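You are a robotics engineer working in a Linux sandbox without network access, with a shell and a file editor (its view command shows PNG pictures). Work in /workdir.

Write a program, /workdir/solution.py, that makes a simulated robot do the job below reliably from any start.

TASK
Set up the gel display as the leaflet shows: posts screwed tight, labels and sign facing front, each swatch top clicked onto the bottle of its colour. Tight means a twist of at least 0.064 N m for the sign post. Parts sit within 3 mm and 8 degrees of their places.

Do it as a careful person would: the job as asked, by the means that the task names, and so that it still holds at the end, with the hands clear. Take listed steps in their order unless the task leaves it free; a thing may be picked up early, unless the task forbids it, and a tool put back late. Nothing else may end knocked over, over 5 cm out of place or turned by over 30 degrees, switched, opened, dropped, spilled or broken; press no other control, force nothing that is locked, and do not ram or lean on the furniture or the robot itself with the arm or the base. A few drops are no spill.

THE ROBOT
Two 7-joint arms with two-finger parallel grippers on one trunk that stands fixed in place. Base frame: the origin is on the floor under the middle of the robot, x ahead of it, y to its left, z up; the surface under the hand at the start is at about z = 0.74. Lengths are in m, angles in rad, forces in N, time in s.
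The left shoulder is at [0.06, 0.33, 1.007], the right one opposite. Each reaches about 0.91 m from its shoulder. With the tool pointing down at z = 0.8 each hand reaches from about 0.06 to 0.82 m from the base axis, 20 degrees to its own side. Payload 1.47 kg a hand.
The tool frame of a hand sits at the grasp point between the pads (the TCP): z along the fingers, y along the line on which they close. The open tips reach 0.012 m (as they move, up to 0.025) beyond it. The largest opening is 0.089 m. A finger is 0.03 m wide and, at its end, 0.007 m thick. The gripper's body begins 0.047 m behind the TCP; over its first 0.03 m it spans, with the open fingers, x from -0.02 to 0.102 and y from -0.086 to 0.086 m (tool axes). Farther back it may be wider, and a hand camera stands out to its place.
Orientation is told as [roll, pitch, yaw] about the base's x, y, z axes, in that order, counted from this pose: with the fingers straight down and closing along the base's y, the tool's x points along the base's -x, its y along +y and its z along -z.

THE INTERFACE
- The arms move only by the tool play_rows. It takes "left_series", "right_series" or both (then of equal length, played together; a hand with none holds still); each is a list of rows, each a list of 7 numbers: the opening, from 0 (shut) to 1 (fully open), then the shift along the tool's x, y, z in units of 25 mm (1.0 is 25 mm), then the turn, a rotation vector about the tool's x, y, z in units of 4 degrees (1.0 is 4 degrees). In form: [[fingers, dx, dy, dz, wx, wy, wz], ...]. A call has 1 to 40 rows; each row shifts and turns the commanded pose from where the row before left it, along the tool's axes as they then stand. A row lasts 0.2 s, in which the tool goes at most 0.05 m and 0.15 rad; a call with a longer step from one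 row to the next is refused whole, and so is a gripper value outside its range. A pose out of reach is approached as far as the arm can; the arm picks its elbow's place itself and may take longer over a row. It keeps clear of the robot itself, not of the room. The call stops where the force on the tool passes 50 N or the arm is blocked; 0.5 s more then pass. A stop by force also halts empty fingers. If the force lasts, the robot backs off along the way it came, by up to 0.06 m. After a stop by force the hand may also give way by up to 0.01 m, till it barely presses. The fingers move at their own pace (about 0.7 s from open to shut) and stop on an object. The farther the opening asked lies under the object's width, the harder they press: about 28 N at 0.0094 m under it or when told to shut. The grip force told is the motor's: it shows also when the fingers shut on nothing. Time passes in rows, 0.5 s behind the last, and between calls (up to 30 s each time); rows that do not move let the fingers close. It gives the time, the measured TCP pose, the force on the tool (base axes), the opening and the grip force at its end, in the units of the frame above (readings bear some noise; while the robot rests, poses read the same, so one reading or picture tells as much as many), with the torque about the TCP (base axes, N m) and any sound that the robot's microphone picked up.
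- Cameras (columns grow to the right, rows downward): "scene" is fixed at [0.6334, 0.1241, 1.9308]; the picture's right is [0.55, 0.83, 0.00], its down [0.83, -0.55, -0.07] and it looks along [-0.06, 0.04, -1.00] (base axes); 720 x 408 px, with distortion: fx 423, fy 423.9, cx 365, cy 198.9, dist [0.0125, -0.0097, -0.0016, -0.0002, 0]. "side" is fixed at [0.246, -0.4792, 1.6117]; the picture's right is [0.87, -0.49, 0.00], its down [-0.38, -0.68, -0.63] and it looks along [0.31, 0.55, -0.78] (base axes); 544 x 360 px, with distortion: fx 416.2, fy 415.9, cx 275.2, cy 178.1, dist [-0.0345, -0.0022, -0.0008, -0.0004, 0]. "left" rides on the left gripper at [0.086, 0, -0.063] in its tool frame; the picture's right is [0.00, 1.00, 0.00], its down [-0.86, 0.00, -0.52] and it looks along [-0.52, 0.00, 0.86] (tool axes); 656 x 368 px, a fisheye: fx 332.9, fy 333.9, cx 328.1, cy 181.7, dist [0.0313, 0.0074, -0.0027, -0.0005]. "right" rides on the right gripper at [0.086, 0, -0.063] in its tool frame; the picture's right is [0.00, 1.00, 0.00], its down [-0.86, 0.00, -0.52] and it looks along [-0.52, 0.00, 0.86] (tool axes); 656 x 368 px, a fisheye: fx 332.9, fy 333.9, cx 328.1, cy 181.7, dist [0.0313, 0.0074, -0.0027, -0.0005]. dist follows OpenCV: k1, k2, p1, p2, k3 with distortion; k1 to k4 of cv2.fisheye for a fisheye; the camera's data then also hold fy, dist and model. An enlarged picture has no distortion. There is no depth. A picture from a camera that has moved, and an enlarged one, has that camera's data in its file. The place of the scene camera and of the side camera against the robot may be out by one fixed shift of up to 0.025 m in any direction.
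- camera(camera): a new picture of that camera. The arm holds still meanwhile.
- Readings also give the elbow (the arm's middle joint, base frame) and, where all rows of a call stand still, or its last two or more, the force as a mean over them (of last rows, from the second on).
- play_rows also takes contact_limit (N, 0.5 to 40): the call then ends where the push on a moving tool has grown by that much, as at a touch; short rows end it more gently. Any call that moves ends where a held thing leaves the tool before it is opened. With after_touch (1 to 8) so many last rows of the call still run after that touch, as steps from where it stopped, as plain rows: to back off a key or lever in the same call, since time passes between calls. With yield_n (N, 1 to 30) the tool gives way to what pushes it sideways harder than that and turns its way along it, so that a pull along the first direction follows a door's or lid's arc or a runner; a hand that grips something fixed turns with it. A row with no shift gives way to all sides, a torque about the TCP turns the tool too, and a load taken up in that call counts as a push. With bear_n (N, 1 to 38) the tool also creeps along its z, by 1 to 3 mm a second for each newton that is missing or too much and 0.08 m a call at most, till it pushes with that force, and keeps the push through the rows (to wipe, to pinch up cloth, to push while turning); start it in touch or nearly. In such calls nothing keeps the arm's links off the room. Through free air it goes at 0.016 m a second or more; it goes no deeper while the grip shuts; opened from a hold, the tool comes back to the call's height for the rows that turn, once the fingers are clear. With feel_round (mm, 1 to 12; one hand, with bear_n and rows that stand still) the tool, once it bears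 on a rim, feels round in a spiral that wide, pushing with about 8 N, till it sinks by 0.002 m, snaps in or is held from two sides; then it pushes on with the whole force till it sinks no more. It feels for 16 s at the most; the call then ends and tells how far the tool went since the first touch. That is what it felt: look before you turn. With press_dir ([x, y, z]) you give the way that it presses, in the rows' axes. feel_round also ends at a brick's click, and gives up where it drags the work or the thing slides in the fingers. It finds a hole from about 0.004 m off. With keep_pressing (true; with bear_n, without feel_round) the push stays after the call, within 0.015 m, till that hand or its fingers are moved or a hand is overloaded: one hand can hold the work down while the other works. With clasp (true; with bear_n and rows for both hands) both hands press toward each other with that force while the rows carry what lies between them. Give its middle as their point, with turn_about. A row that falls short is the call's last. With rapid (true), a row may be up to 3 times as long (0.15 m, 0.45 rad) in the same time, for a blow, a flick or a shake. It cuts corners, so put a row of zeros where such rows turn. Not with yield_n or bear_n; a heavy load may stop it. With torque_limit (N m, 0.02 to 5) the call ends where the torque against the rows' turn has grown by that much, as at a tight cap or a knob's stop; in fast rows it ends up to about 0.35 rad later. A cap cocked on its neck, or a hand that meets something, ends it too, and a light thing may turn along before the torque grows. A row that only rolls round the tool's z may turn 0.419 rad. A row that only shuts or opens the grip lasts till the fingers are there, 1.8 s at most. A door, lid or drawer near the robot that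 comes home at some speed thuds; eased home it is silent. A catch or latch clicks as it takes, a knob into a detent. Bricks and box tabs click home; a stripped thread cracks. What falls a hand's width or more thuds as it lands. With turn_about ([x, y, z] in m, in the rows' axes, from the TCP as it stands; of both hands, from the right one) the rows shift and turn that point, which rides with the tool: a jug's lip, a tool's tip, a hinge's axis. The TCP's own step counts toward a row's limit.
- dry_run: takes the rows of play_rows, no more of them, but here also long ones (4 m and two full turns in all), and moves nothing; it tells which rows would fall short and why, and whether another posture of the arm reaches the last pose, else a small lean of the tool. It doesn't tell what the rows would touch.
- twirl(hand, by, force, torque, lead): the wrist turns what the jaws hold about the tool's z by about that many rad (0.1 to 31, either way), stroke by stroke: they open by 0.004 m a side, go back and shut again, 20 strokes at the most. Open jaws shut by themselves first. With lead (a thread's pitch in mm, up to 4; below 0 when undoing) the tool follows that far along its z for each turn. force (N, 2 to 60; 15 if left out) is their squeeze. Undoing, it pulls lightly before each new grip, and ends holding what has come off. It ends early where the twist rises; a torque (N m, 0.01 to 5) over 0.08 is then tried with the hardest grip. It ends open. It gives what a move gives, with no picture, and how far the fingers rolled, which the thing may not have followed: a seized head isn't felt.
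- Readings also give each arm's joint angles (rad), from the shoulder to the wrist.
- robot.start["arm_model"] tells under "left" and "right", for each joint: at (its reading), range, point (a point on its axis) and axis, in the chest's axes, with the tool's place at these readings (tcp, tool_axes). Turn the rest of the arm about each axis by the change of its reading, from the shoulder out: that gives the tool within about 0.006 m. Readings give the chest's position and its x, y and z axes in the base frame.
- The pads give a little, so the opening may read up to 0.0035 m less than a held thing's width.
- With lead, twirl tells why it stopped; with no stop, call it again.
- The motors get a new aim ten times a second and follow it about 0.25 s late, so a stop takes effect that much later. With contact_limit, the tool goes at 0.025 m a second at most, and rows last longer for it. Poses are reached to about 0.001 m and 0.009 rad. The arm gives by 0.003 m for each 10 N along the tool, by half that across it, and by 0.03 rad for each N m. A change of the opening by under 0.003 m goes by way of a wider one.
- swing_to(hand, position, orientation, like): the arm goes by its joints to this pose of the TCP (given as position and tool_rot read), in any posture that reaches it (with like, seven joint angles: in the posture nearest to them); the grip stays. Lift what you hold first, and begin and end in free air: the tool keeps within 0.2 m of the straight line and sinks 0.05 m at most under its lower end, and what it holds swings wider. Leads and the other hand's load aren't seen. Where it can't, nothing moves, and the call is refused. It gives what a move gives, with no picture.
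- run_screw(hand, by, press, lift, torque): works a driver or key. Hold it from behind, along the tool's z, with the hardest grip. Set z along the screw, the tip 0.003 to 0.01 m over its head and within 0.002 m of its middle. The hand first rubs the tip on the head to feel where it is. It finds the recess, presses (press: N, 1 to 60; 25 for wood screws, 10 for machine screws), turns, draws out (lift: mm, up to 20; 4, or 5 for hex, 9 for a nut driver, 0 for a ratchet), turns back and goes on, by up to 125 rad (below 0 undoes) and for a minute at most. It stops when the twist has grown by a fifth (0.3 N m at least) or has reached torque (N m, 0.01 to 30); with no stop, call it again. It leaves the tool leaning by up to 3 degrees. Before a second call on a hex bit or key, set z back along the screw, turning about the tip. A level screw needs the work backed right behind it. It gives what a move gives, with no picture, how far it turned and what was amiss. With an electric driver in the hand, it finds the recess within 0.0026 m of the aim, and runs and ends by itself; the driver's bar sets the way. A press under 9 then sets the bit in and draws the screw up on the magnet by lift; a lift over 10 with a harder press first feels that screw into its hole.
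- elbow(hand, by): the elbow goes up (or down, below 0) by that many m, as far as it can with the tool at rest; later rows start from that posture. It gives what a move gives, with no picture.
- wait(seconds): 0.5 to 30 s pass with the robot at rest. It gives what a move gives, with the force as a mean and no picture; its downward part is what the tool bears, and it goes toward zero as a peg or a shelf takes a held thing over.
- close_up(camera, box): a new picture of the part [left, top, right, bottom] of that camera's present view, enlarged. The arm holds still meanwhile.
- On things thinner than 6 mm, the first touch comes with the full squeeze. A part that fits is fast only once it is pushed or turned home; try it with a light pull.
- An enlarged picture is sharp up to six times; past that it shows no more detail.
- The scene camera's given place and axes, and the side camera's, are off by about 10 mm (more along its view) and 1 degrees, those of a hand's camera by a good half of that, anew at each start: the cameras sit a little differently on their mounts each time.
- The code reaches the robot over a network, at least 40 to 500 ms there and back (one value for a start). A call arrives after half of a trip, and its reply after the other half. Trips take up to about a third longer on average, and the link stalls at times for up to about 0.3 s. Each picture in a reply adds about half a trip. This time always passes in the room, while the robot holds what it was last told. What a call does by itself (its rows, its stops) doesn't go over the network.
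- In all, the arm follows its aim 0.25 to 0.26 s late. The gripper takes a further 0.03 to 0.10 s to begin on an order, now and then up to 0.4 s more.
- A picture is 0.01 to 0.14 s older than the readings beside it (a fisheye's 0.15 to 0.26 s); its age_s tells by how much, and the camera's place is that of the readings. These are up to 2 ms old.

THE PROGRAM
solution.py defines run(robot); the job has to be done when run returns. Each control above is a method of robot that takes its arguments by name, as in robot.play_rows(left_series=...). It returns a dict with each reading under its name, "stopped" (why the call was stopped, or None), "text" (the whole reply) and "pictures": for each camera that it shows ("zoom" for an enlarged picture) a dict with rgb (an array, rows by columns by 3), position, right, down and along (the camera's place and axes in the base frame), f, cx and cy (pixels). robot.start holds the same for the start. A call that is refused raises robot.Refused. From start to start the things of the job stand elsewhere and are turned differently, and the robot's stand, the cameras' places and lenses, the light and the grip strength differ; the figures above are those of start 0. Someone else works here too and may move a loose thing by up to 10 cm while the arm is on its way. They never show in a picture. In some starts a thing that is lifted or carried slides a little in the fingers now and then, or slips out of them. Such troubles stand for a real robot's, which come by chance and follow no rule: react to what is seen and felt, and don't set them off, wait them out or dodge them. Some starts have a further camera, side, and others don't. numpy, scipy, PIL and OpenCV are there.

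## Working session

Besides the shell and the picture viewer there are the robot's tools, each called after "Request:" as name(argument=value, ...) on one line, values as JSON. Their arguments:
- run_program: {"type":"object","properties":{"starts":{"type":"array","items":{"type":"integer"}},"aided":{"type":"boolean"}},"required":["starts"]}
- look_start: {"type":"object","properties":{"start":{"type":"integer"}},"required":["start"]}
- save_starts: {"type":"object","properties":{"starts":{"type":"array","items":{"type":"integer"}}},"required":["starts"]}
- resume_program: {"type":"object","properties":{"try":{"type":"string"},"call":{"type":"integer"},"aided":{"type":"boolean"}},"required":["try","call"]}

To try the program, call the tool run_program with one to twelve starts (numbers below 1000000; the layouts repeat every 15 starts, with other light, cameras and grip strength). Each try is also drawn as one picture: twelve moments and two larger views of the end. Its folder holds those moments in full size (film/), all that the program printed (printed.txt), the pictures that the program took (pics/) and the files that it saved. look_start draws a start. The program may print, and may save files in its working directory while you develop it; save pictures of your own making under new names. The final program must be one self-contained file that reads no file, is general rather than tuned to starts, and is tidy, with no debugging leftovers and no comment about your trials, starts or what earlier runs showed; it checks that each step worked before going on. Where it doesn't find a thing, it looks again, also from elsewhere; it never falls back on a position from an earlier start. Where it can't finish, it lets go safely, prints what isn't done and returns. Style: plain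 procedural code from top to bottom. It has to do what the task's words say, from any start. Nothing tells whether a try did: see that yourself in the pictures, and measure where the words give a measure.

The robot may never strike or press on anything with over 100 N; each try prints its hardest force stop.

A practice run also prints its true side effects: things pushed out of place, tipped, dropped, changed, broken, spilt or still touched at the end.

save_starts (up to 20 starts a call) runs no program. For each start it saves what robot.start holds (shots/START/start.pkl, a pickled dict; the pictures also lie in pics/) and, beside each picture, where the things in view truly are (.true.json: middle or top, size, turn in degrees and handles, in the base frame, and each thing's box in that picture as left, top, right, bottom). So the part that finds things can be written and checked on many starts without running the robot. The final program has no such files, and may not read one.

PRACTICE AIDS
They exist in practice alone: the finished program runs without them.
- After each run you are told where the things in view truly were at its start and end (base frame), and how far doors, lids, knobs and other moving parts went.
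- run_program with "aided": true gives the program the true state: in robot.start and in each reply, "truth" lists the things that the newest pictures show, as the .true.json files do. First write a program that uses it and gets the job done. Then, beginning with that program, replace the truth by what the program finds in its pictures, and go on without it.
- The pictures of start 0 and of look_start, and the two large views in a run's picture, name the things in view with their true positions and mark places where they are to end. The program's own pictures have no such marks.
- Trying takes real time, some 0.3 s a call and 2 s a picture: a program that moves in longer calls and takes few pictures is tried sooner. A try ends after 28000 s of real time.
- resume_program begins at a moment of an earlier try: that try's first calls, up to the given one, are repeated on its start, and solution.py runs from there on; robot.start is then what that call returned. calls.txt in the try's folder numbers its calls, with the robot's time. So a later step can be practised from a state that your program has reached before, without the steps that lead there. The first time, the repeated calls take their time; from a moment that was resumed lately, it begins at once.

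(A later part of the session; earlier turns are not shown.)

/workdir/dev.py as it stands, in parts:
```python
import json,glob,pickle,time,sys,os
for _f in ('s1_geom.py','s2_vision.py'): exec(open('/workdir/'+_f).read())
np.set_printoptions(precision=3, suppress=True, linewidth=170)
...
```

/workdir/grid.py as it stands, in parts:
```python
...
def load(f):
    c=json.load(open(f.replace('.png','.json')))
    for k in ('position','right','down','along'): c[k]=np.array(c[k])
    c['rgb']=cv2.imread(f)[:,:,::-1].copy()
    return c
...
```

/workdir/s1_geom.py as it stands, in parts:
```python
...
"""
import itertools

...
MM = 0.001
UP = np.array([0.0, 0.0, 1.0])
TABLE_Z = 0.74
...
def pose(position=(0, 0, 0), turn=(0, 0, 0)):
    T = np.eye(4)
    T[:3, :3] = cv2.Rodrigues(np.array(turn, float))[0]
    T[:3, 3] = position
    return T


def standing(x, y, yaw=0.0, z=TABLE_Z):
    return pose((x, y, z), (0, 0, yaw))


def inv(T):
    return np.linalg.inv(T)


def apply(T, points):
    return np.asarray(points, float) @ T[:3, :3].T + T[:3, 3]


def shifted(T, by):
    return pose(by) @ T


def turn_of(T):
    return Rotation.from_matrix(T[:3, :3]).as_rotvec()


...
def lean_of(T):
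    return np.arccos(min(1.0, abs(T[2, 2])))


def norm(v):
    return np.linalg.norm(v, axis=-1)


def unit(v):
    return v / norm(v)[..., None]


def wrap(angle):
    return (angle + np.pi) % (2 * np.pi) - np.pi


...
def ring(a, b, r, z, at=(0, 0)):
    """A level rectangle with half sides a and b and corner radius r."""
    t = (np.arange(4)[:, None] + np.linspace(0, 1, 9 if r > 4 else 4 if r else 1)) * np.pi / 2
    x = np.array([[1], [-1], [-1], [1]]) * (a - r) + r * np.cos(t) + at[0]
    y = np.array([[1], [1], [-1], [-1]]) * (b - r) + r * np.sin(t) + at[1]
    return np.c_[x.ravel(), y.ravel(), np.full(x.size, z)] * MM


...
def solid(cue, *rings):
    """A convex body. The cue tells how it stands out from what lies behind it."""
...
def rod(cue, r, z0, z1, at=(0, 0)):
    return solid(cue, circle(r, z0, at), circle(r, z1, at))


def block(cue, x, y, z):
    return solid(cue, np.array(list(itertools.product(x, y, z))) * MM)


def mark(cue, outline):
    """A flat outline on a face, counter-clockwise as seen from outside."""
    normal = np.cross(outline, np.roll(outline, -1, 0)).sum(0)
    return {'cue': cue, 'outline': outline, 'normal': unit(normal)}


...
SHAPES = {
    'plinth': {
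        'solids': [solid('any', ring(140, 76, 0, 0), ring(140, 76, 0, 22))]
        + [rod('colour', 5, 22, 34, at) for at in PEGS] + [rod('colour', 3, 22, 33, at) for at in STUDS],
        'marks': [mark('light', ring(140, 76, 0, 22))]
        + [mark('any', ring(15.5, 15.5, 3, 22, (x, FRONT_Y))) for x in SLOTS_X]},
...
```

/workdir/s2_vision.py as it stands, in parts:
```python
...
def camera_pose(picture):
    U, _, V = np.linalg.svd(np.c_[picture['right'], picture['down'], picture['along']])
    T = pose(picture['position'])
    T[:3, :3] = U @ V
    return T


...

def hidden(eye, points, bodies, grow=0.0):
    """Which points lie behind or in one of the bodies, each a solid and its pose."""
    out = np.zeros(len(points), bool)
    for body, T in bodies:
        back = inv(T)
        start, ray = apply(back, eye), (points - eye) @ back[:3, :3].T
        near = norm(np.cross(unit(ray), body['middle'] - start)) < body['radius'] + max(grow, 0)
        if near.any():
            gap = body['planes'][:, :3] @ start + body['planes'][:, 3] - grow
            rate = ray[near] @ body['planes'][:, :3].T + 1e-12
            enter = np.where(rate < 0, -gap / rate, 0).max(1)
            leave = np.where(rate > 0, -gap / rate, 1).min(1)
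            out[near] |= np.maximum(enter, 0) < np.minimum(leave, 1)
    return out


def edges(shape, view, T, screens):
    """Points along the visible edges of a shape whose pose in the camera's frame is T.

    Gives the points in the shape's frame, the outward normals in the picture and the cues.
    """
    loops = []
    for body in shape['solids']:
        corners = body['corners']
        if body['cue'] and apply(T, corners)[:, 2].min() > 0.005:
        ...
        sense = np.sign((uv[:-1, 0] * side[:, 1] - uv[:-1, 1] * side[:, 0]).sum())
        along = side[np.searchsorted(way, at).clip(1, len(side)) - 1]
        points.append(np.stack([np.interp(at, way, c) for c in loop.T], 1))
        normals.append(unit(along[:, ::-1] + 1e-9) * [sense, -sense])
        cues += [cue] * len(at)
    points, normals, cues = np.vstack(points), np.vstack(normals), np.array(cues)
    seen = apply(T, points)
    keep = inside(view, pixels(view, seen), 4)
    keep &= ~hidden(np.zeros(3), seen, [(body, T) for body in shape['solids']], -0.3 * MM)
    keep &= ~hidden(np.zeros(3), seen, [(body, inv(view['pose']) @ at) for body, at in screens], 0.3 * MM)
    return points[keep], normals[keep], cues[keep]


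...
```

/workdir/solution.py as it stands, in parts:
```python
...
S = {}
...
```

```bash
cd /workdir; python3 - <<'E'
s=open('s1_geom.py').read()
s=s.replace('''def mark(cue, outline):''','''def placed(solids, T):
    """The solids, carried to a pose."""
    return [dict(body, corners=apply(T, body['corners']), planes=body['planes'] @ inv(T), middle=apply(T, body['middle']))
            for body in solids]


def gap(these, those, enough=0.03):
    """At least how far apart two sets of solids are; below zero where they overlap."""
    least = enough
    for a, b in itertools.product(these, those):
        apart = a['middle'] - b['middle']
        if apart @ apart < (a['radius'] + b['radius'] + max(least, 0)) ** 2:
            least = min(least, max((p['corners'] @ q['planes'][:, :3].T + q['planes'][:, 3]).min(0).max()
                                   for p, q in ((a, b), (b, a))))
    return least


def mark(cue, outline):''')
open('s1_geom.py','w').write(s)
s=open('s2_vision.py').read()
a=s.index('def hidden(');b=s.index('def edges(')
s=s[:a]+'''def hidden(eye, points, solids, grow=0.0):
    """Which points lie behind or in one of the solids."""
    out = np.zeros(len(points), bool)
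    rays = points - eye
    ways = unit(rays)
    for body in solids:
        middle = body['middle'] - eye
        near = middle @ middle - (ways @ middle) ** 2 < (body['radius'] + max(grow, 0)) ** 2
        if near.any():
            height = body['planes'][:, :3] @ eye + body['planes'][:, 3] - grow
            rate = rays[near] @ body['planes'][:, :3].T + 1e-12
            enter = np.where(rate < 0, -height / rate, 0).max(1)
            leave = np.where(rate > 0, -height / rate, 1).min(1)
            out[near] |= np.maximum(enter, 0) < np.minimum(leave, 1)
    return out


'''+s[b:]
s=s.replace('''    keep &= ~hidden(np.zeros(3), seen, [(body, T) for body in shape['solids']], -0.3 * MM)
    keep &= ~hidden(np.zeros(3), seen, [(body, inv(view['pose']) @ at) for body, at in screens], 0.3 * MM)
''','''    keep &= ~hidden(inv(T)[:3, 3], points, shape['solids'], -0.3 * MM)
    keep &= ~hidden(view['pose'][:3, 3], apply(view['pose'], seen), screens, 0.3 * MM)
''')
open('s2_vision.py','w').write(s)
E
cat > s3_motion.py <<'E'

# ---------------------------------------------------------------- the robot

HANDS = ('left', 'right')
SIDE = {'left': 1, 'right': -1}
SHOULDER = {hand: np.array([0.06, 0.33 * SIDE[hand], 1.007]) for hand in HANDS}
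DOWN = np.diag([-1.0, 1.0, -1.0])
MOUNT = pose((0.086, 0, -0.063), (0, -0.542, 0)) @ pose(turn=(0, 0, np.pi / 2))
FULL_OPENING = 0.0885
FULL_STRETCH = 0.632
FULL_ROLL = 2.7

ARMS = {}     # hand: its pose, opening, camera error and load
PARTS = {}    # name: kind and pose of each part that stands somewhere
FIXED = {}    # name: solids of what else is on the table


class Setback(Exception):
    """A step did not go as it should."""


@functools.cache
def gripper(width):
    """The solids of a hand in its tool frame, for an opening in whole mm."""
    half = width / 2
    tip = np.interp(width, (22, 44, 66, 89), (25, 23, 19, 12))
    apex_y, apex_z = np.interp(width, (0, 22, 89), (52, 62, 86)), np.interp(width, (0, 22, 89), (-40, -45, -70))
    solids = [solid(None, ring(25, 52, 0, -45), ring(38, 52, 0, -152)), rod(None, 46, -300, -152),
              block(None, (72, 111), (-15, 15), (-102, -56)), block(None, (30, 95), (-15, 15), (-135, -95)),
              block(None, (-58, -25), (-20, 20), (-122, -78))]
    for s in (-1, 1):
        link = ((half, tip - 43), (half + 18, tip - 38), (apex_y, apex_z), (apex_y - 5, apex_z - 15), (30, -100))
        solids += [block(None, (-15.5, 15.5), (s * half, s * (half + 7)), (tip - 43, tip)),
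                   block(None, (-9, 9), (s * half, s * (half + 14)), (tip - 55, tip - 10)),
                   solid(None, np.array([(x, s * y, z) for x in (-9, 9) for y, z in link]) * MM)]
    return solids


def hand_solids(T, width, load=None):
    solids = placed(gripper(int(round(width / MM))), T)
    return solids + placed(SHAPES[load['kind']]['solids'], T @ load['grip']) if load else solids


def surroundings(*but):
    """The solids of all that stands on the table, but for the named things."""
    solids = [body for name, bodies in FIXED.items() if name not in but for body in bodies]
    for name, part in PARTS.items():
        if name not in but:
            solids += placed(SHAPES[part['kind']]['solids'], part['pose'])
    return solids


def obstacles(hand, *but):
    other = ARMS[other_hand(hand)]
    return surroundings(*but) + hand_solids(other['pose'], other['width'], other['load'])


def other_hand(hand):
    return HANDS[hand == 'left']


def lowest(solids):
    return min(body['corners'][:, 2].min() for body in solids)


def outward(hand, position, axis):
    """The way across the tool's axis that leads from the shoulder, and how far the arm is stretched."""
    wrist = position - 0.247 * axis - SHOULDER[hand]
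    across = wrist - (wrist @ axis) * axis
    return unit(across), np.hypot(norm(across) - 0.076, wrist @ axis)


def roll_of(hand, T):
    """The last joint's angle, as the turn of the tool's x away from the outward way."""
    way = outward(hand, T[:3, 3], T[:3, 2])[0]
    return np.arctan2(-way @ T[:3, 1], way @ T[:3, 0])


def tool_pose(hand, position, axis, roll):
    axis = unit(np.array(axis, float))
    way = outward(hand, np.array(position, float), axis)[0]
    T = pose(position)
    T[:3, :3] = np.c_[way, np.cross(axis, way), axis]
    return T @ pose(turn=(0, 0, roll))


def reachable(hand, T):
    wrist = T[:3, 3] - 0.247 * T[:3, 2]
    return (outward(hand, T[:3, 3], T[:3, 2])[1] < FULL_STRETCH and abs(roll_of(hand, T)) < FULL_ROLL
            and wrist[0] > 0.18 and norm((wrist - SHOULDER[hand])[:2]) > 0.24 and abs(wrist[1]) < 0.72)


def note(reply):
    for hand in HANDS:
        T = pose(reply[hand + '_position'])
        T[:3, :3] = Rotation.from_euler('xyz', reply[hand + '_tool_rot']).as_matrix() @ DOWN
        ARMS[hand].update(pose=T, width=reply[hand + '_width'], joints=reply[hand + '_joint angles'])
    return reply


def rows_between(A, B, step, turn=0.13):
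    """Rows of play_rows, without the opening, that lead straight from one pose to another."""
    spin, shift = turn_of(inv(A) @ B), B[:3, 3] - A[:3, 3]
    count = max(1, int(np.ceil(max(norm(shift) / step, norm(spin) / turn))))
    return [np.r_[shift @ (A @ pose(turn=spin * k / count))[:3, :3] / 0.025, spin / np.radians(4)] / count
            for k in range(count)]


def still(count):
    return [np.zeros(6)] * count


def play(robot, hand, rows, **options):
    rows = [[ARMS[hand]['opening'], *map(float, row)] for row in rows]
    for first in range(0, len(rows), 40):
        reply = note(robot.play_rows(**{hand + '_series': rows[first:first + 40]}, **options))
        if reply['stopped']:
            break
    return reply


def move(robot, hand, rows):
    """Plays rows through free air."""
    reply = play(robot, hand, rows + still(2))
    if reply['stopped']:
        raise Setback(f"the {hand} hand was stopped: {reply['stopped']}")
    return reply


def line(robot, hand, goal, step=0.015):
    return move(robot, hand, rows_between(ARMS[hand]['pose'], goal, step, 0.07))


def open_to(robot, hand, width):
    ARMS[hand]['opening'] = float(min(1.0, width / FULL_OPENING))
    return play(robot, hand, still(3))


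def leg(hand, A, B):
    """Poses from A to B that stay within reach and don't wind up the last joint."""
    ends = [np.r_[T[:3, 3], T[:3, 2], roll_of(hand, T)] for T in (A, B)]
    change = ends[1] - ends[0]
    sweep = abs(change[6]) + norm(change[3:6]) + 3 * norm(change[:2])
    poses = []
    for k in np.linspace(0, 1, 2 + int(max(norm(change[:3]) / 0.03, sweep / 0.13))):
        position, axis, roll = np.split(ends[0] + k * change, (3, 6))
        while outward(hand, position, unit(axis))[1] > FULL_STRETCH + 0.003:
            position = position + 0.003 * unit((SHOULDER[hand] - position) * (1, 1, 0))
        poses.append(tool_pose(hand, position, axis, roll[0]))
    return poses


def route(hand, goal):
    """The lowest way up, across and down to the goal on which hand and load keep clear."""
    arm = ARMS[hand]
    start, around = arm['pose'], obstacles(hand)

    def clear(poses, margin, floor):
        for T in poses:
            solids = hand_solids(T, arm['width'], arm['load'])
            if lowest(solids) < floor or gap(solids, around, margin) < margin:
                return False
        return True

    slack = min(2 * MM, gap(hand_solids(start, arm['width'], arm['load']), around) - MM)
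    floor = TABLE_Z + (0.085 if norm((goal - start)[:2, 3]) > 0.03 else 0.01)
    for height in np.arange(max(start[2, 3], goal[2, 3]), 1.25, 0.02):
        up, down = (shifted(T, UP * (height - T[2, 3])) for T in (start, goal))
        rise, cross, sink = leg(hand, start, up), leg(hand, up, down), leg(hand, down, goal)
        if clear(cross, 0.015, floor) and clear(rise[1:], slack, TABLE_Z) and clear(sink[:-1], 2 * MM, TABLE_Z):
            return rise, cross, sink
    raise Setback(f'no free way for the {hand} hand')


def travel(robot, hand, goal):
    """Takes the hand to a pose in free air, over whatever stands between."""
    rows, here = [], ARMS[hand]['pose']
    for poses, step in zip(route(hand, goal), (0.02, 0.04, 0.02)):
        for T in poses:
            if norm(T - here).max() > 1e-6:
                rows += rows_between(here, T, step, 0.145)
                here = T
        rows += still(1 if rows else 0)
    return move(robot, hand, rows)


def swing(robot, hand, goal):
    """Takes the empty hand by its joints to a pose, with the elbow up and the wrist unwound."""
    way = goal[:3, 3] - 0.247 * goal[:3, 2] - SHOULDER[hand]
    like = [-SIDE[hand] * np.arctan2(way[1], way[0]), -0.2, 0, 1.9, 0, 1.4, -SIDE[hand] * roll_of(hand, goal)]
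    angles = Rotation.from_matrix(goal[:3, :3] @ DOWN).as_euler('xyz')
    note(robot.swing_to(hand=hand, position=goal[:3, 3].tolist(), orientation=angles.tolist(), like=list(map(float, like))))


def rest_pose(hand):
    return tool_pose(hand, (0.23, 0.56 * SIDE[hand], 1.02), -UP, 0.0)


def rest(robot, hand):
    """Takes the hand out of the way of the work and of the scene camera."""
    if norm(ARMS[hand]['pose'] - rest_pose(hand)).max() > 0.02:
        travel(robot, hand, rest_pose(hand))


# ---------------------------------------------------------------- taking pictures


def raw_pixels(lens, points):
    """Where points, given in a camera's frame, lie in its plain picture."""
    K = np.array([[lens['f'], 0, lens['cx']], [0, lens.get('fy', lens['f']), lens['cy']], [0, 0, 1.0]])
    points = np.maximum(points, (-9, -9, 0.005))[:, None]
    model = cv2.fisheye if lens.get('model') == 'fisheye' else cv2
    return model.projectPoints(points, np.zeros(3), np.zeros(3), K, np.array(lens.get('dist', np.zeros(5)), float))[0][:, 0]


def close_up(robot, camera, box):
    picture = robot.close_up(camera=camera, box=[int(v) for v in box])['pictures']['zoom']
    return {'rgb': picture['rgb'].astype(np.float32) / 255, 'f': picture['f'], 'screens': [],
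            'centre': np.array([picture['cx'], picture['cy']]), 'given': camera_pose(picture)}


def look(robot, hand, points, border=0.01):
    """An enlarged picture of these points by a hand's camera, from where the hand is."""
    arm, lens = ARMS[hand], robot.start['pictures'][hand]
    seen = apply(inv(arm['pose'] @ MOUNT @ arm['error']), points)
    uv, size = raw_pixels(lens, seen), np.array(lens['rgb'].shape[1::-1])
    half = np.maximum(np.ptp(uv, axis=0) / 2 + border * lens['f'] / norm(seen).min(), 55)
    half = np.minimum(half, (0.36 * size[0], size[1] / 2))
    middle = np.clip((uv.min(0) + uv.max(0)) / 2, half, size - half)
    view = close_up(robot, hand, np.r_[middle - half, middle + half])
    arm['pose'] = view['given'] @ inv(MOUNT)
    view['pose'] = view['given'] @ arm['error']
    view['screens'] = hand_solids(arm['pose'], arm['width'])
    return view


def viewpoint(hand, points, distance, slant, bearing=None, roll=None, but=()):
    """A tool pose from which the hand's camera sees the points.

    It wants the camera at this distance and slant from the upright, and where given at this
    bearing from the points and with this roll of the last joint, and settles for the nearest.
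    """
    arm, target = ARMS[hand], (points.min(0) + points.max(0)) / 2
    away = unit((target - SHOULDER[hand]) * (1, 1, 0))
    rolls = np.linspace(-2.6, 2.6, 21)
    options = list(itertools.product((0, 0.25, 0.5, 0.75), rolls))
    turns = np.array([tool_pose(hand, target, np.sin(tilt) * away - np.cos(tilt) * UP, r) for tilt, r in options])
    tilts, rolled = np.array(options).T
    own_cost = 2 * tilts + (0.12 * abs(rolled - roll_of(hand, arm['pose'])) if roll is None else 1.5 * abs(rolled - roll))
    candidates = []
    for b, more, far in itertools.product(np.arange(24) * np.pi / 12, (0, 0.25), (1, 1.4)):
        b += bearing or 0
        ray = np.array([np.sin(slant + more) * np.cos(b), np.sin(slant + more) * np.sin(b), np.cos(slant + more)])
        eye = target + far * distance * ray
        seen = -ray @ (turns @ MOUNT)[:, :3, :3]
        cost = own_cost + 2 * np.arccos(seen[:, 2]) + 3 * more + 2 * (far - 1)
        cost += 0 if bearing is None else 2 * abs(wrap(b - bearing))
        fits = (abs(seen[:, 0]) < 0.7 * seen[:, 2]) & (abs(seen[:, 1]) < 0.4 * seen[:, 2])
        candidates += [(cost[k], k, eye) for k in np.flatnonzero(fits)]
    around, screens, best = obstacles(hand), surroundings(*but), (0, None)
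    for _, k, eye in sorted(candidates, key=lambda c: c[0]):
        T = shifted(turns[k], eye - (turns[k] @ MOUNT)[:3, 3])
        if not reachable(hand, T):
            continue
        solids = hand_solids(T, arm['width'])
        if lowest(solids) < TABLE_Z + 0.04 or gap(solids, around) < 0.02:
            continue
        seen = apply(inv(T @ MOUNT), points)
        framed = (abs(seen[:, :2]) < seen[:, 2:] * (1.1, 0.56)).all(1)
        share = np.mean(framed & ~hidden(eye, points, solids + screens))
        if share > 0.85:
            return T
        if share > best[0] + 0.05:
            best = (share, T)
    if best[1] is None:
        raise Setback(f'no place to look from for the {hand} hand')
    return best[1]
E
sed -i 's/^import itertools/import functools\nimport itertools/' s1_geom.py
cat > dbg.py <<'E'

# ======== development hooks (not part of the final program)
import pickle as _pk, time as _time
np.set_printoptions(precision=3, suppress=True, linewidth=170)
LOG = []; TAG = ['']; TRUTH = {}
def _truth(reply):
    seen = {}
    for t in reply.get('truth') or []:
        k = seen[t['name']] = seen.get(t['name'], -1) + 1
        TRUTH[t['name'] + (str(k) if t['name'] == 'sign post' else '')] = t
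def truth_pose(name):
    t = TRUTH[name]
    return standing(t['centre'][0], t['centre'][1], np.radians(t['yaw']), t['foot_top_z'][0])
class _Spy:
    def __init__(self, robot): self._r = robot; self.start = robot.start; self.Refused = robot.Refused; _truth(robot.start); self.n = 0
    def __getattr__(self, name):
        f = getattr(self._r, name)
        def call(**kw):
            self.n += 1
            r = f(**kw); _truth(r)
            if name == 'close_up':
                fr = __import__('sys')._getframe(1); chain = []
                while fr and fr.f_code.co_name != 'run' and len(chain) < 6: chain.append(fr.f_code.co_name); fr = fr.f_back
                LOG.append(dict(n=self.n, camera=kw['camera'], tag=TAG[0], chain=chain, truth=dict(TRUTH), seen=r.get('truth'),
                                arms={h: dict(a) for h, a in ARMS.items()}, parts={k: dict(v) for k, v in PARTS.items()}, fixed=dict(FIXED)))
            return r
        return call
_run = run
def run(robot):
    t0 = _time.process_time()
    try: _run(_Spy(robot))
    finally:
        _pk.dump(LOG, open('log.pkl', 'wb')); print('cpu', round(_time.process_time() - t0))
E
cat > x1.py <<'E'

def corners_of(name):
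    p = PARTS[name]; lo, hi = (f(np.vstack([b['corners'] for b in SHAPES[p['kind']]['solids']]), 0) for f in (np.min, np.max))
    return apply(p['pose'], list(itertools.product(*zip(lo, hi + 0.022 * UP * (p['kind'] == 'top')))))
def visit(robot, hand, name, *a, **k):
    TAG[0] = name
    try:
        T = viewpoint(hand, corners_of(name), *a, but=[name], **k); travel(robot, hand, T)
    except Setback as e:
        print(name, e); return
    q = np.array(ARMS[hand]['joints'])
    look(robot, hand, corners_of(name))
    A = ARMS[hand]['pose']
    print(hand[0], name[:12], T[:3, 3], 'tilt %.2f roll %.2f r %.3f' % (lean_of(T), roll_of(hand, T), outward(hand, T[:3, 3], T[:3, 2])[1]), 'err', np.round((A - T)[:3, 3] * 1000, 1), 'q', q[[2, 4, 5, 6]])
def run(robot):
    for hand in HANDS: ARMS[hand] = dict(opening=1.0, error=np.eye(4), load=None)
    note(robot.start)
    for n, t in TRUTH.items():
        PARTS[n] = dict(kind='post' if 'post' in n else n.split()[-1], pose=truth_pose(n))
    FIXED['leaflet'] = [solid(None, np.array([[x, y, z] for x, z in ((0.85, 0.74), (0.97, 1.05), (1.1, 0.74)) for y in (-0.3, 0.4)]))]
    for hand in HANDS: swing(robot, hand, rest_pose(hand)); print(ARMS[hand]['joints'])
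    TAG[0] = 'scene'
    for i in range(3):
        for j in range(2): close_up(robot, 'scene', [i * 232, j * 192, i * 232 + 256, j * 192 + 216])
    for hand in HANDS:
        for roll, d, s in ((-2.2, 0.25, 0.55), (-1.1, 0.32, 0.85), (0, 0.25, 0.3), (1.1, 0.22, 0.85), (2.2, 0.3, 0.55)):
            visit(robot, hand, 'display plinth', d, s, roll=roll)
        if hand == 'left':
            for n in ('red', 'blue', 'pink'):
                for b in (2.0, -1.5): visit(robot, hand, n + ' gel bottle', 0.17, 0.65, b)
            for b in (2.0, -2.0): visit(robot, hand, 'display riser', 0.25, 0.6, b)
        else:
            for n in ('red', 'yellow'):
                for b in (2.0, 0.5, -1.5): visit(robot, hand, n + ' swatch top', 0.16, 0.85, b)
            for b in (2.5, -2.5): visit(robot, hand, 'display sign', 0.27, 0.8, b)
            visit(robot, hand, 'sign post0', 0.25, 0.9, 3)
        r = note(robot.elbow(hand=hand, by=0.3)); print('elbow', ARMS[hand]['joints'], r['stopped'])
        rest(robot, hand); print(ARMS[hand]['joints'])
E
cat > build.sh <<'E'
#!/bin/bash
cd /workdir; cat s1_geom.py s2_vision.py s3_motion.py "$@" > solution.py; python3 -m pyflakes solution.py 2>/dev/null; python3 -c "import solution"
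E
chmod +x build.sh; ./build.sh x1.py dbg.py
```

```text
(no output)
```

Request:
run_program(starts=[3], aided=true)

```text
start 3: the program ran to its end; ended at 49 s after 10 calls; force stops 0; side effects: none; picture: runs/014_start3/film.png
truly, at the start (base frame, m): display plinth middle [0.598, -0.017, 0.757], turned -22.0 degrees; display sign middle [0.784, -0.295, 0.777], turned -86.0 degrees; display riser middle [0.869, 0.248, 0.761], turned 15.0 degrees; red gel bottle middle [0.671, 0.324, 0.776], turned -94.0 degrees; orange gel bottle middle [0.5, 0.239, 0.776], turned -69.0 degrees; yellow gel bottle middle [0.704, 0.162, 0.776], turned -63.0 degrees; green gel bottle middle [0.742, 0.368, 0.776], turned -112.0 degrees; teal gel bottle middle [0.646, 0.14, 0.776], turned -101.0 degrees; blue gel bottle middle [0.65, 0.246, 0.776], turned -97.0 degrees; purple gel bottle middle [0.576, 0.313, 0.776], turned -102.0 degrees; pink gel bottle middle [0.654, 0.406, 0.776], turned -120.0 degrees; sign post middle [0.725, -0.254, 0.829], turned -86.0 degrees; sign post middle [0.731, -0.344, 0.829], turned -86.0 degrees; red swatch top middle [0.52, -0.313, 0.758], turned -117.0 degrees; orange swatch top middle [0.551, -0.377, 0.758], turned -27.0 degrees; yellow swatch top middle [0.549, -0.185, 0.758], turned -58.0 degrees
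truly, at the end (base frame, m): display plinth middle [0.598, -0.017, 0.757], turned -22.0 degrees; display sign middle [0.784, -0.295, 0.777], turned -86.0 degrees; display riser middle [0.869, 0.248, 0.761], turned 15.0 degrees; red gel bottle middle [0.671, 0.324, 0.776], turned -94.0 degrees; orange gel bottle middle [0.5, 0.239, 0.776], turned -69.0 degrees; yellow gel bottle middle [0.704, 0.162, 0.776], turned -63.0 degrees; green gel bottle middle [0.742, 0.368, 0.776], turned -112.0 degrees; teal gel bottle middle [0.646, 0.14, 0.776], turned -101.0 degrees; blue gel bottle middle [0.65, 0.246, 0.776], turned -97.0 degrees; purple gel bottle middle [0.576, 0.313, 0.776], turned -102.0 degrees; pink gel bottle middle [0.654, 0.406, 0.776], turned -120.0 degrees; sign post middle [0.725, -0.254, 0.829], turned -86.0 degrees; sign post middle [0.731, -0.344, 0.829], turned -86.0 degrees; red swatch top middle [0.52, -0.313, 0.758], turned -117.0 degrees; orange swatch top middle [0.551, -0.377, 0.758], turned -27.0 degrees; yellow swatch top middle [0.549, -0.185, 0.758], turned -58.0 degrees
[-1.464, -0.74, 0.396, 2.463, 0.265, 1.384, -0.276]
[-1.463, -0.733, 0.391, 2.459, 0.264, 1.389, -0.281]
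display plinth no place to look from for the left hand
display plinth no place to look from for the left hand
display plinth no place to look from for the left hand
display plinth no place to look from for the left hand
display plinth no place to look from for the left hand
red gel bottle no place to look from for the left hand
red gel bottle no place to look from for the left hand
blue gel bottle no place to look from for the left hand
blue gel bottle no place to look from for the left hand
pink gel bottle no place to look from for the left hand
pink gel bottle no place to look from for the left hand
display riser no place to look from for the left hand
display riser no place to look from for the left hand
elbow [-1.346, -0.712, 0.312, 2.466, 0.204, 1.365, -0.213] None
[-1.346, -0.712, 0.312, 2.466, 0.204, 1.365, -0.213]
display plinth no place to look from for the right hand
display plinth no place to look from for the right hand
display plinth no place to look from for the right hand
display plinth no place to look from for the right hand
display plinth no place to look from for the right hand
red swatch top no place to look from for the right hand
red swatch top no place to look from for the right hand
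red swatch top no place to look from for the right hand
yellow swatch top no place to look from for the right hand
yellow swatch top no place to look from for the right hand
yellow swatch top no place to look from for the right hand
display sign no place to look from for the right hand
display sign no place to look from for the right hand
sign post0 no place to look from for the right hand
elbow [-1.353, -0.709, 0.312, 2.463, 0.208, 1.372, -0.222] None
[-1.353, -0.709, 0.312, 2.463, 0.208, 1.372, -0.222]
cpu 39
```

```bash
cd /workdir; python3 - <<'E'
s=open('s3_motion.py').read()
s=s.replace('''    """The solids of a hand in its tool frame, for an opening in whole mm."""''','''    """The solids of a hand in its tool frame, for an opening in whole mm; the first two are its camera."""''')
s=s.replace('''    solids = [solid(None, ring(25, 52, 0, -45), ring(38, 52, 0, -152)), rod(None, 46, -300, -152),
              block(None, (72, 111), (-15, 15), (-102, -56)), block(None, (30, 95), (-15, 15), (-135, -95)),
''','''    solids = [block(None, (72, 111), (-15, 15), (-102, -56)), block(None, (30, 95), (-15, 15), (-135, -95)),
              solid(None, ring(25, 52, 0, -45), ring(38, 52, 0, -152)), rod(None, 46, -300, -152),
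''')
s=s.replace("view['screens'] = hand_solids(arm['pose'], arm['width'])","view['screens'] = hand_solids(arm['pose'], arm['width'])[2:]")
s=s.replace("~hidden(eye, points, solids + screens))","~hidden(eye, points, solids[2:] + screens))")
open('s3_motion.py','w').write(s)
E
cat > mock.py <<'E'
"""Kinematic stand-in for the robot (no physics, blank pictures) to try the planners offline."""
import pickle,json,sys,time,numpy as np,importlib
from scipy.spatial.transform import Rotation as R
import solution as S
class Robot:
    class Refused(Exception): pass
    def __init__(s,i):
        s.start=pickle.load(open(f'/workdir/shots/{i}/start.pkl','rb'));s.start['truth']=json.load(open(f'/workdir/shots/{i}/pics/000_scene.true.json'))['things']
        s.T={};s.w={};s.rows=0
        for h in S.HANDS:
            s.T[h]=S.pose(s.start[h+'_position']);s.T[h][:3,:3]=S.DOWN;s.w[h]=0.0885
    def reply(s):
        r={'stopped':None,'text':'','t':s.rows*.2}
        for h in S.HANDS:
            r[h+'_position']=s.T[h][:3,3].copy();r[h+'_tool_rot']=R.from_matrix(s.T[h][:3,:3]@S.DOWN).as_euler('xyz');r[h+'_width']=s.w[h];r[h+'_joint angles']=[0]*7
        return r
    def play_rows(s,**k):
        for h in S.HANDS:
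            for row in k.get(h+'_series',[]):
                d=np.array(row[1:4])*.025;w=np.array(row[4:])*np.radians(4)
                assert np.linalg.norm(d)<.05 and np.linalg.norm(w)<.15,row
                s.T[h]=s.T[h]@S.pose(d,w);s.w[h]=row[0]*.0885;s.rows+=1
        return s.reply()
    def swing_to(s,hand,position,orientation,like):
        s.T[hand]=S.pose(position);s.T[hand][:3,:3]=R.from_euler('xyz',orientation).as_matrix()@S.DOWN;return s.reply()
    def elbow(s,**k): return s.reply()
    def close_up(s,camera,box):
        C=s.T[camera]@S.MOUNT if camera in s.T else np.eye(4)
        return {'pictures':{'zoom':dict(rgb=np.zeros((9,9,3),np.uint8),f=500,cx=4,cy=4,position=C[:3,3],right=C[:3,0],down=C[:3,1],along=C[:3,2])}}
if __name__=='__main__':
    import os;os.chdir('/tmp')
    for i in map(int,sys.argv[1:]): r=Robot(i);S.run(r);print('rows',r.rows)
E
./build.sh x1.py dbg.py; python3 mock.py 3 0 | cut -c1-75
```

```text
[0, 0, 0, 0, 0, 0, 0]
[0, 0, 0, 0, 0, 0, 0]
l display plin [0.593 0.028 0.907] tilt 0.00 roll -2.02 r 0.556 err [ 0. -0
l display plin [0.691 0.114 0.905] tilt 0.00 roll -0.80 r 0.609 err [ 0.  0
l display plin [ 0.631 -0.032  1.009] tilt 0.25 roll 0.01 r 0.585 err [-0. 
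l display plin [ 0.602 -0.096  0.839] tilt 0.00 roll 0.95 r 0.618 err [0. 0
l display plin [ 0.538 -0.055  0.95 ] tilt 0.00 roll 1.97 r 0.570 err [ 0. 
l red gel bott [0.669 0.342 0.848] tilt 0.00 roll -2.05 r 0.541 err [ 0.  0
l red gel bott [0.678 0.307 0.848] tilt 0.00 roll 1.53 r 0.550 err [ 0. -0.
l blue gel bot [0.638 0.259 0.848] tilt 0.00 roll -2.06 r 0.514 err [0. 0. 
l blue gel bot [0.646 0.229 0.848] tilt 0.00 roll 1.27 r 0.526 err [-0. -0.
l pink gel bot [0.643 0.42  0.848] tilt 0.00 roll -1.79 r 0.521 err [0. 0. 
l pink gel bot [0.649 0.389 0.848] tilt 0.00 roll 1.53 r 0.524 err [-0.  0.
l display rise [0.795 0.295 0.901] tilt 0.25 roll -1.24 r 0.612 err [ 0.  0
l display rise [0.791 0.196 0.896] tilt 0.25 roll 0.95 r 0.619 err [-0. -0.
elbow [0, 0, 0, 0, 0, 0, 0] None
[0, 0, 0, 0, 0, 0, 0]
r display plin [0.514 0.031 0.992] tilt 0.00 roll -1.94 r 0.555 err [ 0. -0
r display plin [0.5   0.108 0.905] tilt 0.00 roll -1.04 r 0.564 err [-0.  0
r display plin [ 0.59  -0.005  0.914] tilt 0.25 roll -0.23 r 0.504 err [ 0.
r display plin [ 0.652 -0.157  0.897] tilt 0.00 roll 1.06 r 0.558 err [ 0. 
r display plin [ 0.596 -0.088  0.95 ] tilt 0.00 roll 1.98 r 0.547 err [-0. 
r red swatch t [ 0.494 -0.286  0.801] tilt 0.00 roll -1.76 r 0.363 err [-0.
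r red swatch t [ 0.552 -0.301  0.801] tilt 0.00 roll -0.50 r 0.419 err [ 0.
r red swatch t [ 0.524 -0.347  0.801] tilt 0.00 roll 1.49 r 0.391 err [-0. 
r yellow swatc [ 0.523 -0.158  0.801] tilt 0.00 roll -1.49 r 0.419 err [-0.
r yellow swatc [ 0.581 -0.172  0.801] tilt 0.00 roll -0.25 r 0.470 err [ 0.
r yellow swatc [ 0.554 -0.219  0.801] tilt 0.00 roll 1.75 r 0.432 err [-0. 
r display sign [ 0.662 -0.155  0.978] tilt 0.00 roll -1.85 r 0.592 err [ 0.
r display sign [ 0.721 -0.383  0.903] tilt 0.00 roll 2.21 r 0.604 err [ 0. 
r sign post0 [ 0.623 -0.261  0.942] tilt 0.25 roll -2.59 r 0.459 err [-0.  
elbow [0, 0, 0, 0, 0, 0, 0] None
[0, 0, 0, 0, 0, 0, 0]
cpu 3
rows 957
[0, 0, 0, 0, 0, 0, 0]
[0, 0, 0, 0, 0, 0, 0]
l display plin [0.705 0.214 0.907] tilt 0.00 roll -2.02 r 0.598 err [0. 0. 
l display plin [0.628 0.324 0.901] tilt 0.25 roll -1.05 r 0.450 err [0. 0. 
l display plin [0.714 0.15  0.914] tilt 0.25 roll -0.03 r 0.558 err [-0. -0
l display plin [0.612 0.136 0.835] tilt 0.25 roll 1.19 r 0.453 err [ 0.  0.
l display plin [0.678 0.111 0.95 ] tilt 0.00 roll 1.72 r 0.610 err [0. 0. 0
l red gel bott [0.745 0.368 0.848] tilt 0.00 roll -1.80 r 0.616 err [ 0.  0
l red gel bott [0.744 0.336 0.848] tilt 0.00 roll 1.27 r 0.615 err [-0.  0.
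l blue gel bot [0.666 0.394 0.848] tilt 0.00 roll -1.80 r 0.541 err [0. 0. 
l blue gel bot [0.68  0.365 0.848] tilt 0.00 roll 1.53 r 0.552 err [-0.  0.
l pink gel bot [0.674 0.522 0.848] tilt 0.00 roll -1.79 r 0.574 err [0. 0. 
l pink gel bot [0.679 0.486 0.848] tilt 0.00 roll 1.79 r 0.569 err [-0.  0.
l display rise [0.768 0.579 0.896] tilt 0.25 roll -0.95 r 0.626 err [0. 0. 
l display rise [0.766 0.439 0.994] tilt 0.25 roll 1.72 r 0.616 err [0. 0. 0
elbow [0, 0, 0, 0, 0, 0, 0] None
[0, 0, 0, 0, 0, 0, 0]
r display plin [0.561 0.167 0.955] tilt 0.25 roll -2.20 r 0.595 err [0. 0. 
r display plin [0.553 0.221 0.901] tilt 0.25 roll -1.10 r 0.617 err [ 0. -0
r display plin [0.611 0.107 0.987] tilt 0.75 roll 0.03 r 0.491 err [0. 0. 0
r display plin [0.631 0.083 0.836] tilt 0.50 roll 1.27 r 0.520 err [0. 0. 0
r display plin [0.637 0.129 0.962] tilt 0.25 roll 2.10 r 0.627 err [ 0. -0.
r red swatch t [ 0.535 -0.092  0.801] tilt 0.00 roll -1.50 r 0.457 err [-0.
r red swatch t [ 0.59  -0.117  0.801] tilt 0.00 roll -0.28 r 0.496 err [ 0.
r red swatch t [ 0.548 -0.157  0.801] tilt 0.00 roll 1.76 r 0.443 err [0. 0
r yellow swatc [ 0.646 -0.016  0.801] tilt 0.00 roll -1.51 r 0.590 err [ 0.
r yellow swatc [ 0.681 -0.005  0.801] tilt 0.00 roll 0.30 r 0.626 err [0. 0
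r yellow swatc [ 0.631 -0.09   0.801] tilt 0.00 roll 1.52 r 0.545 err [-0. 
r display sign [ 0.714 -0.067  0.915] tilt 0.25 roll -1.96 r 0.585 err [ 0.
r display sign [ 0.686 -0.172  0.903] tilt 0.00 roll -2.62 r 0.587 err [ 0.
r sign post0 [ 0.636 -0.075  0.942] tilt 0.25 roll -2.52 r 0.519 err [0. 0.
elbow [0, 0, 0, 0, 0, 0, 0] None
[0, 0, 0, 0, 0, 0, 0]
cpu 13
rows 917
```

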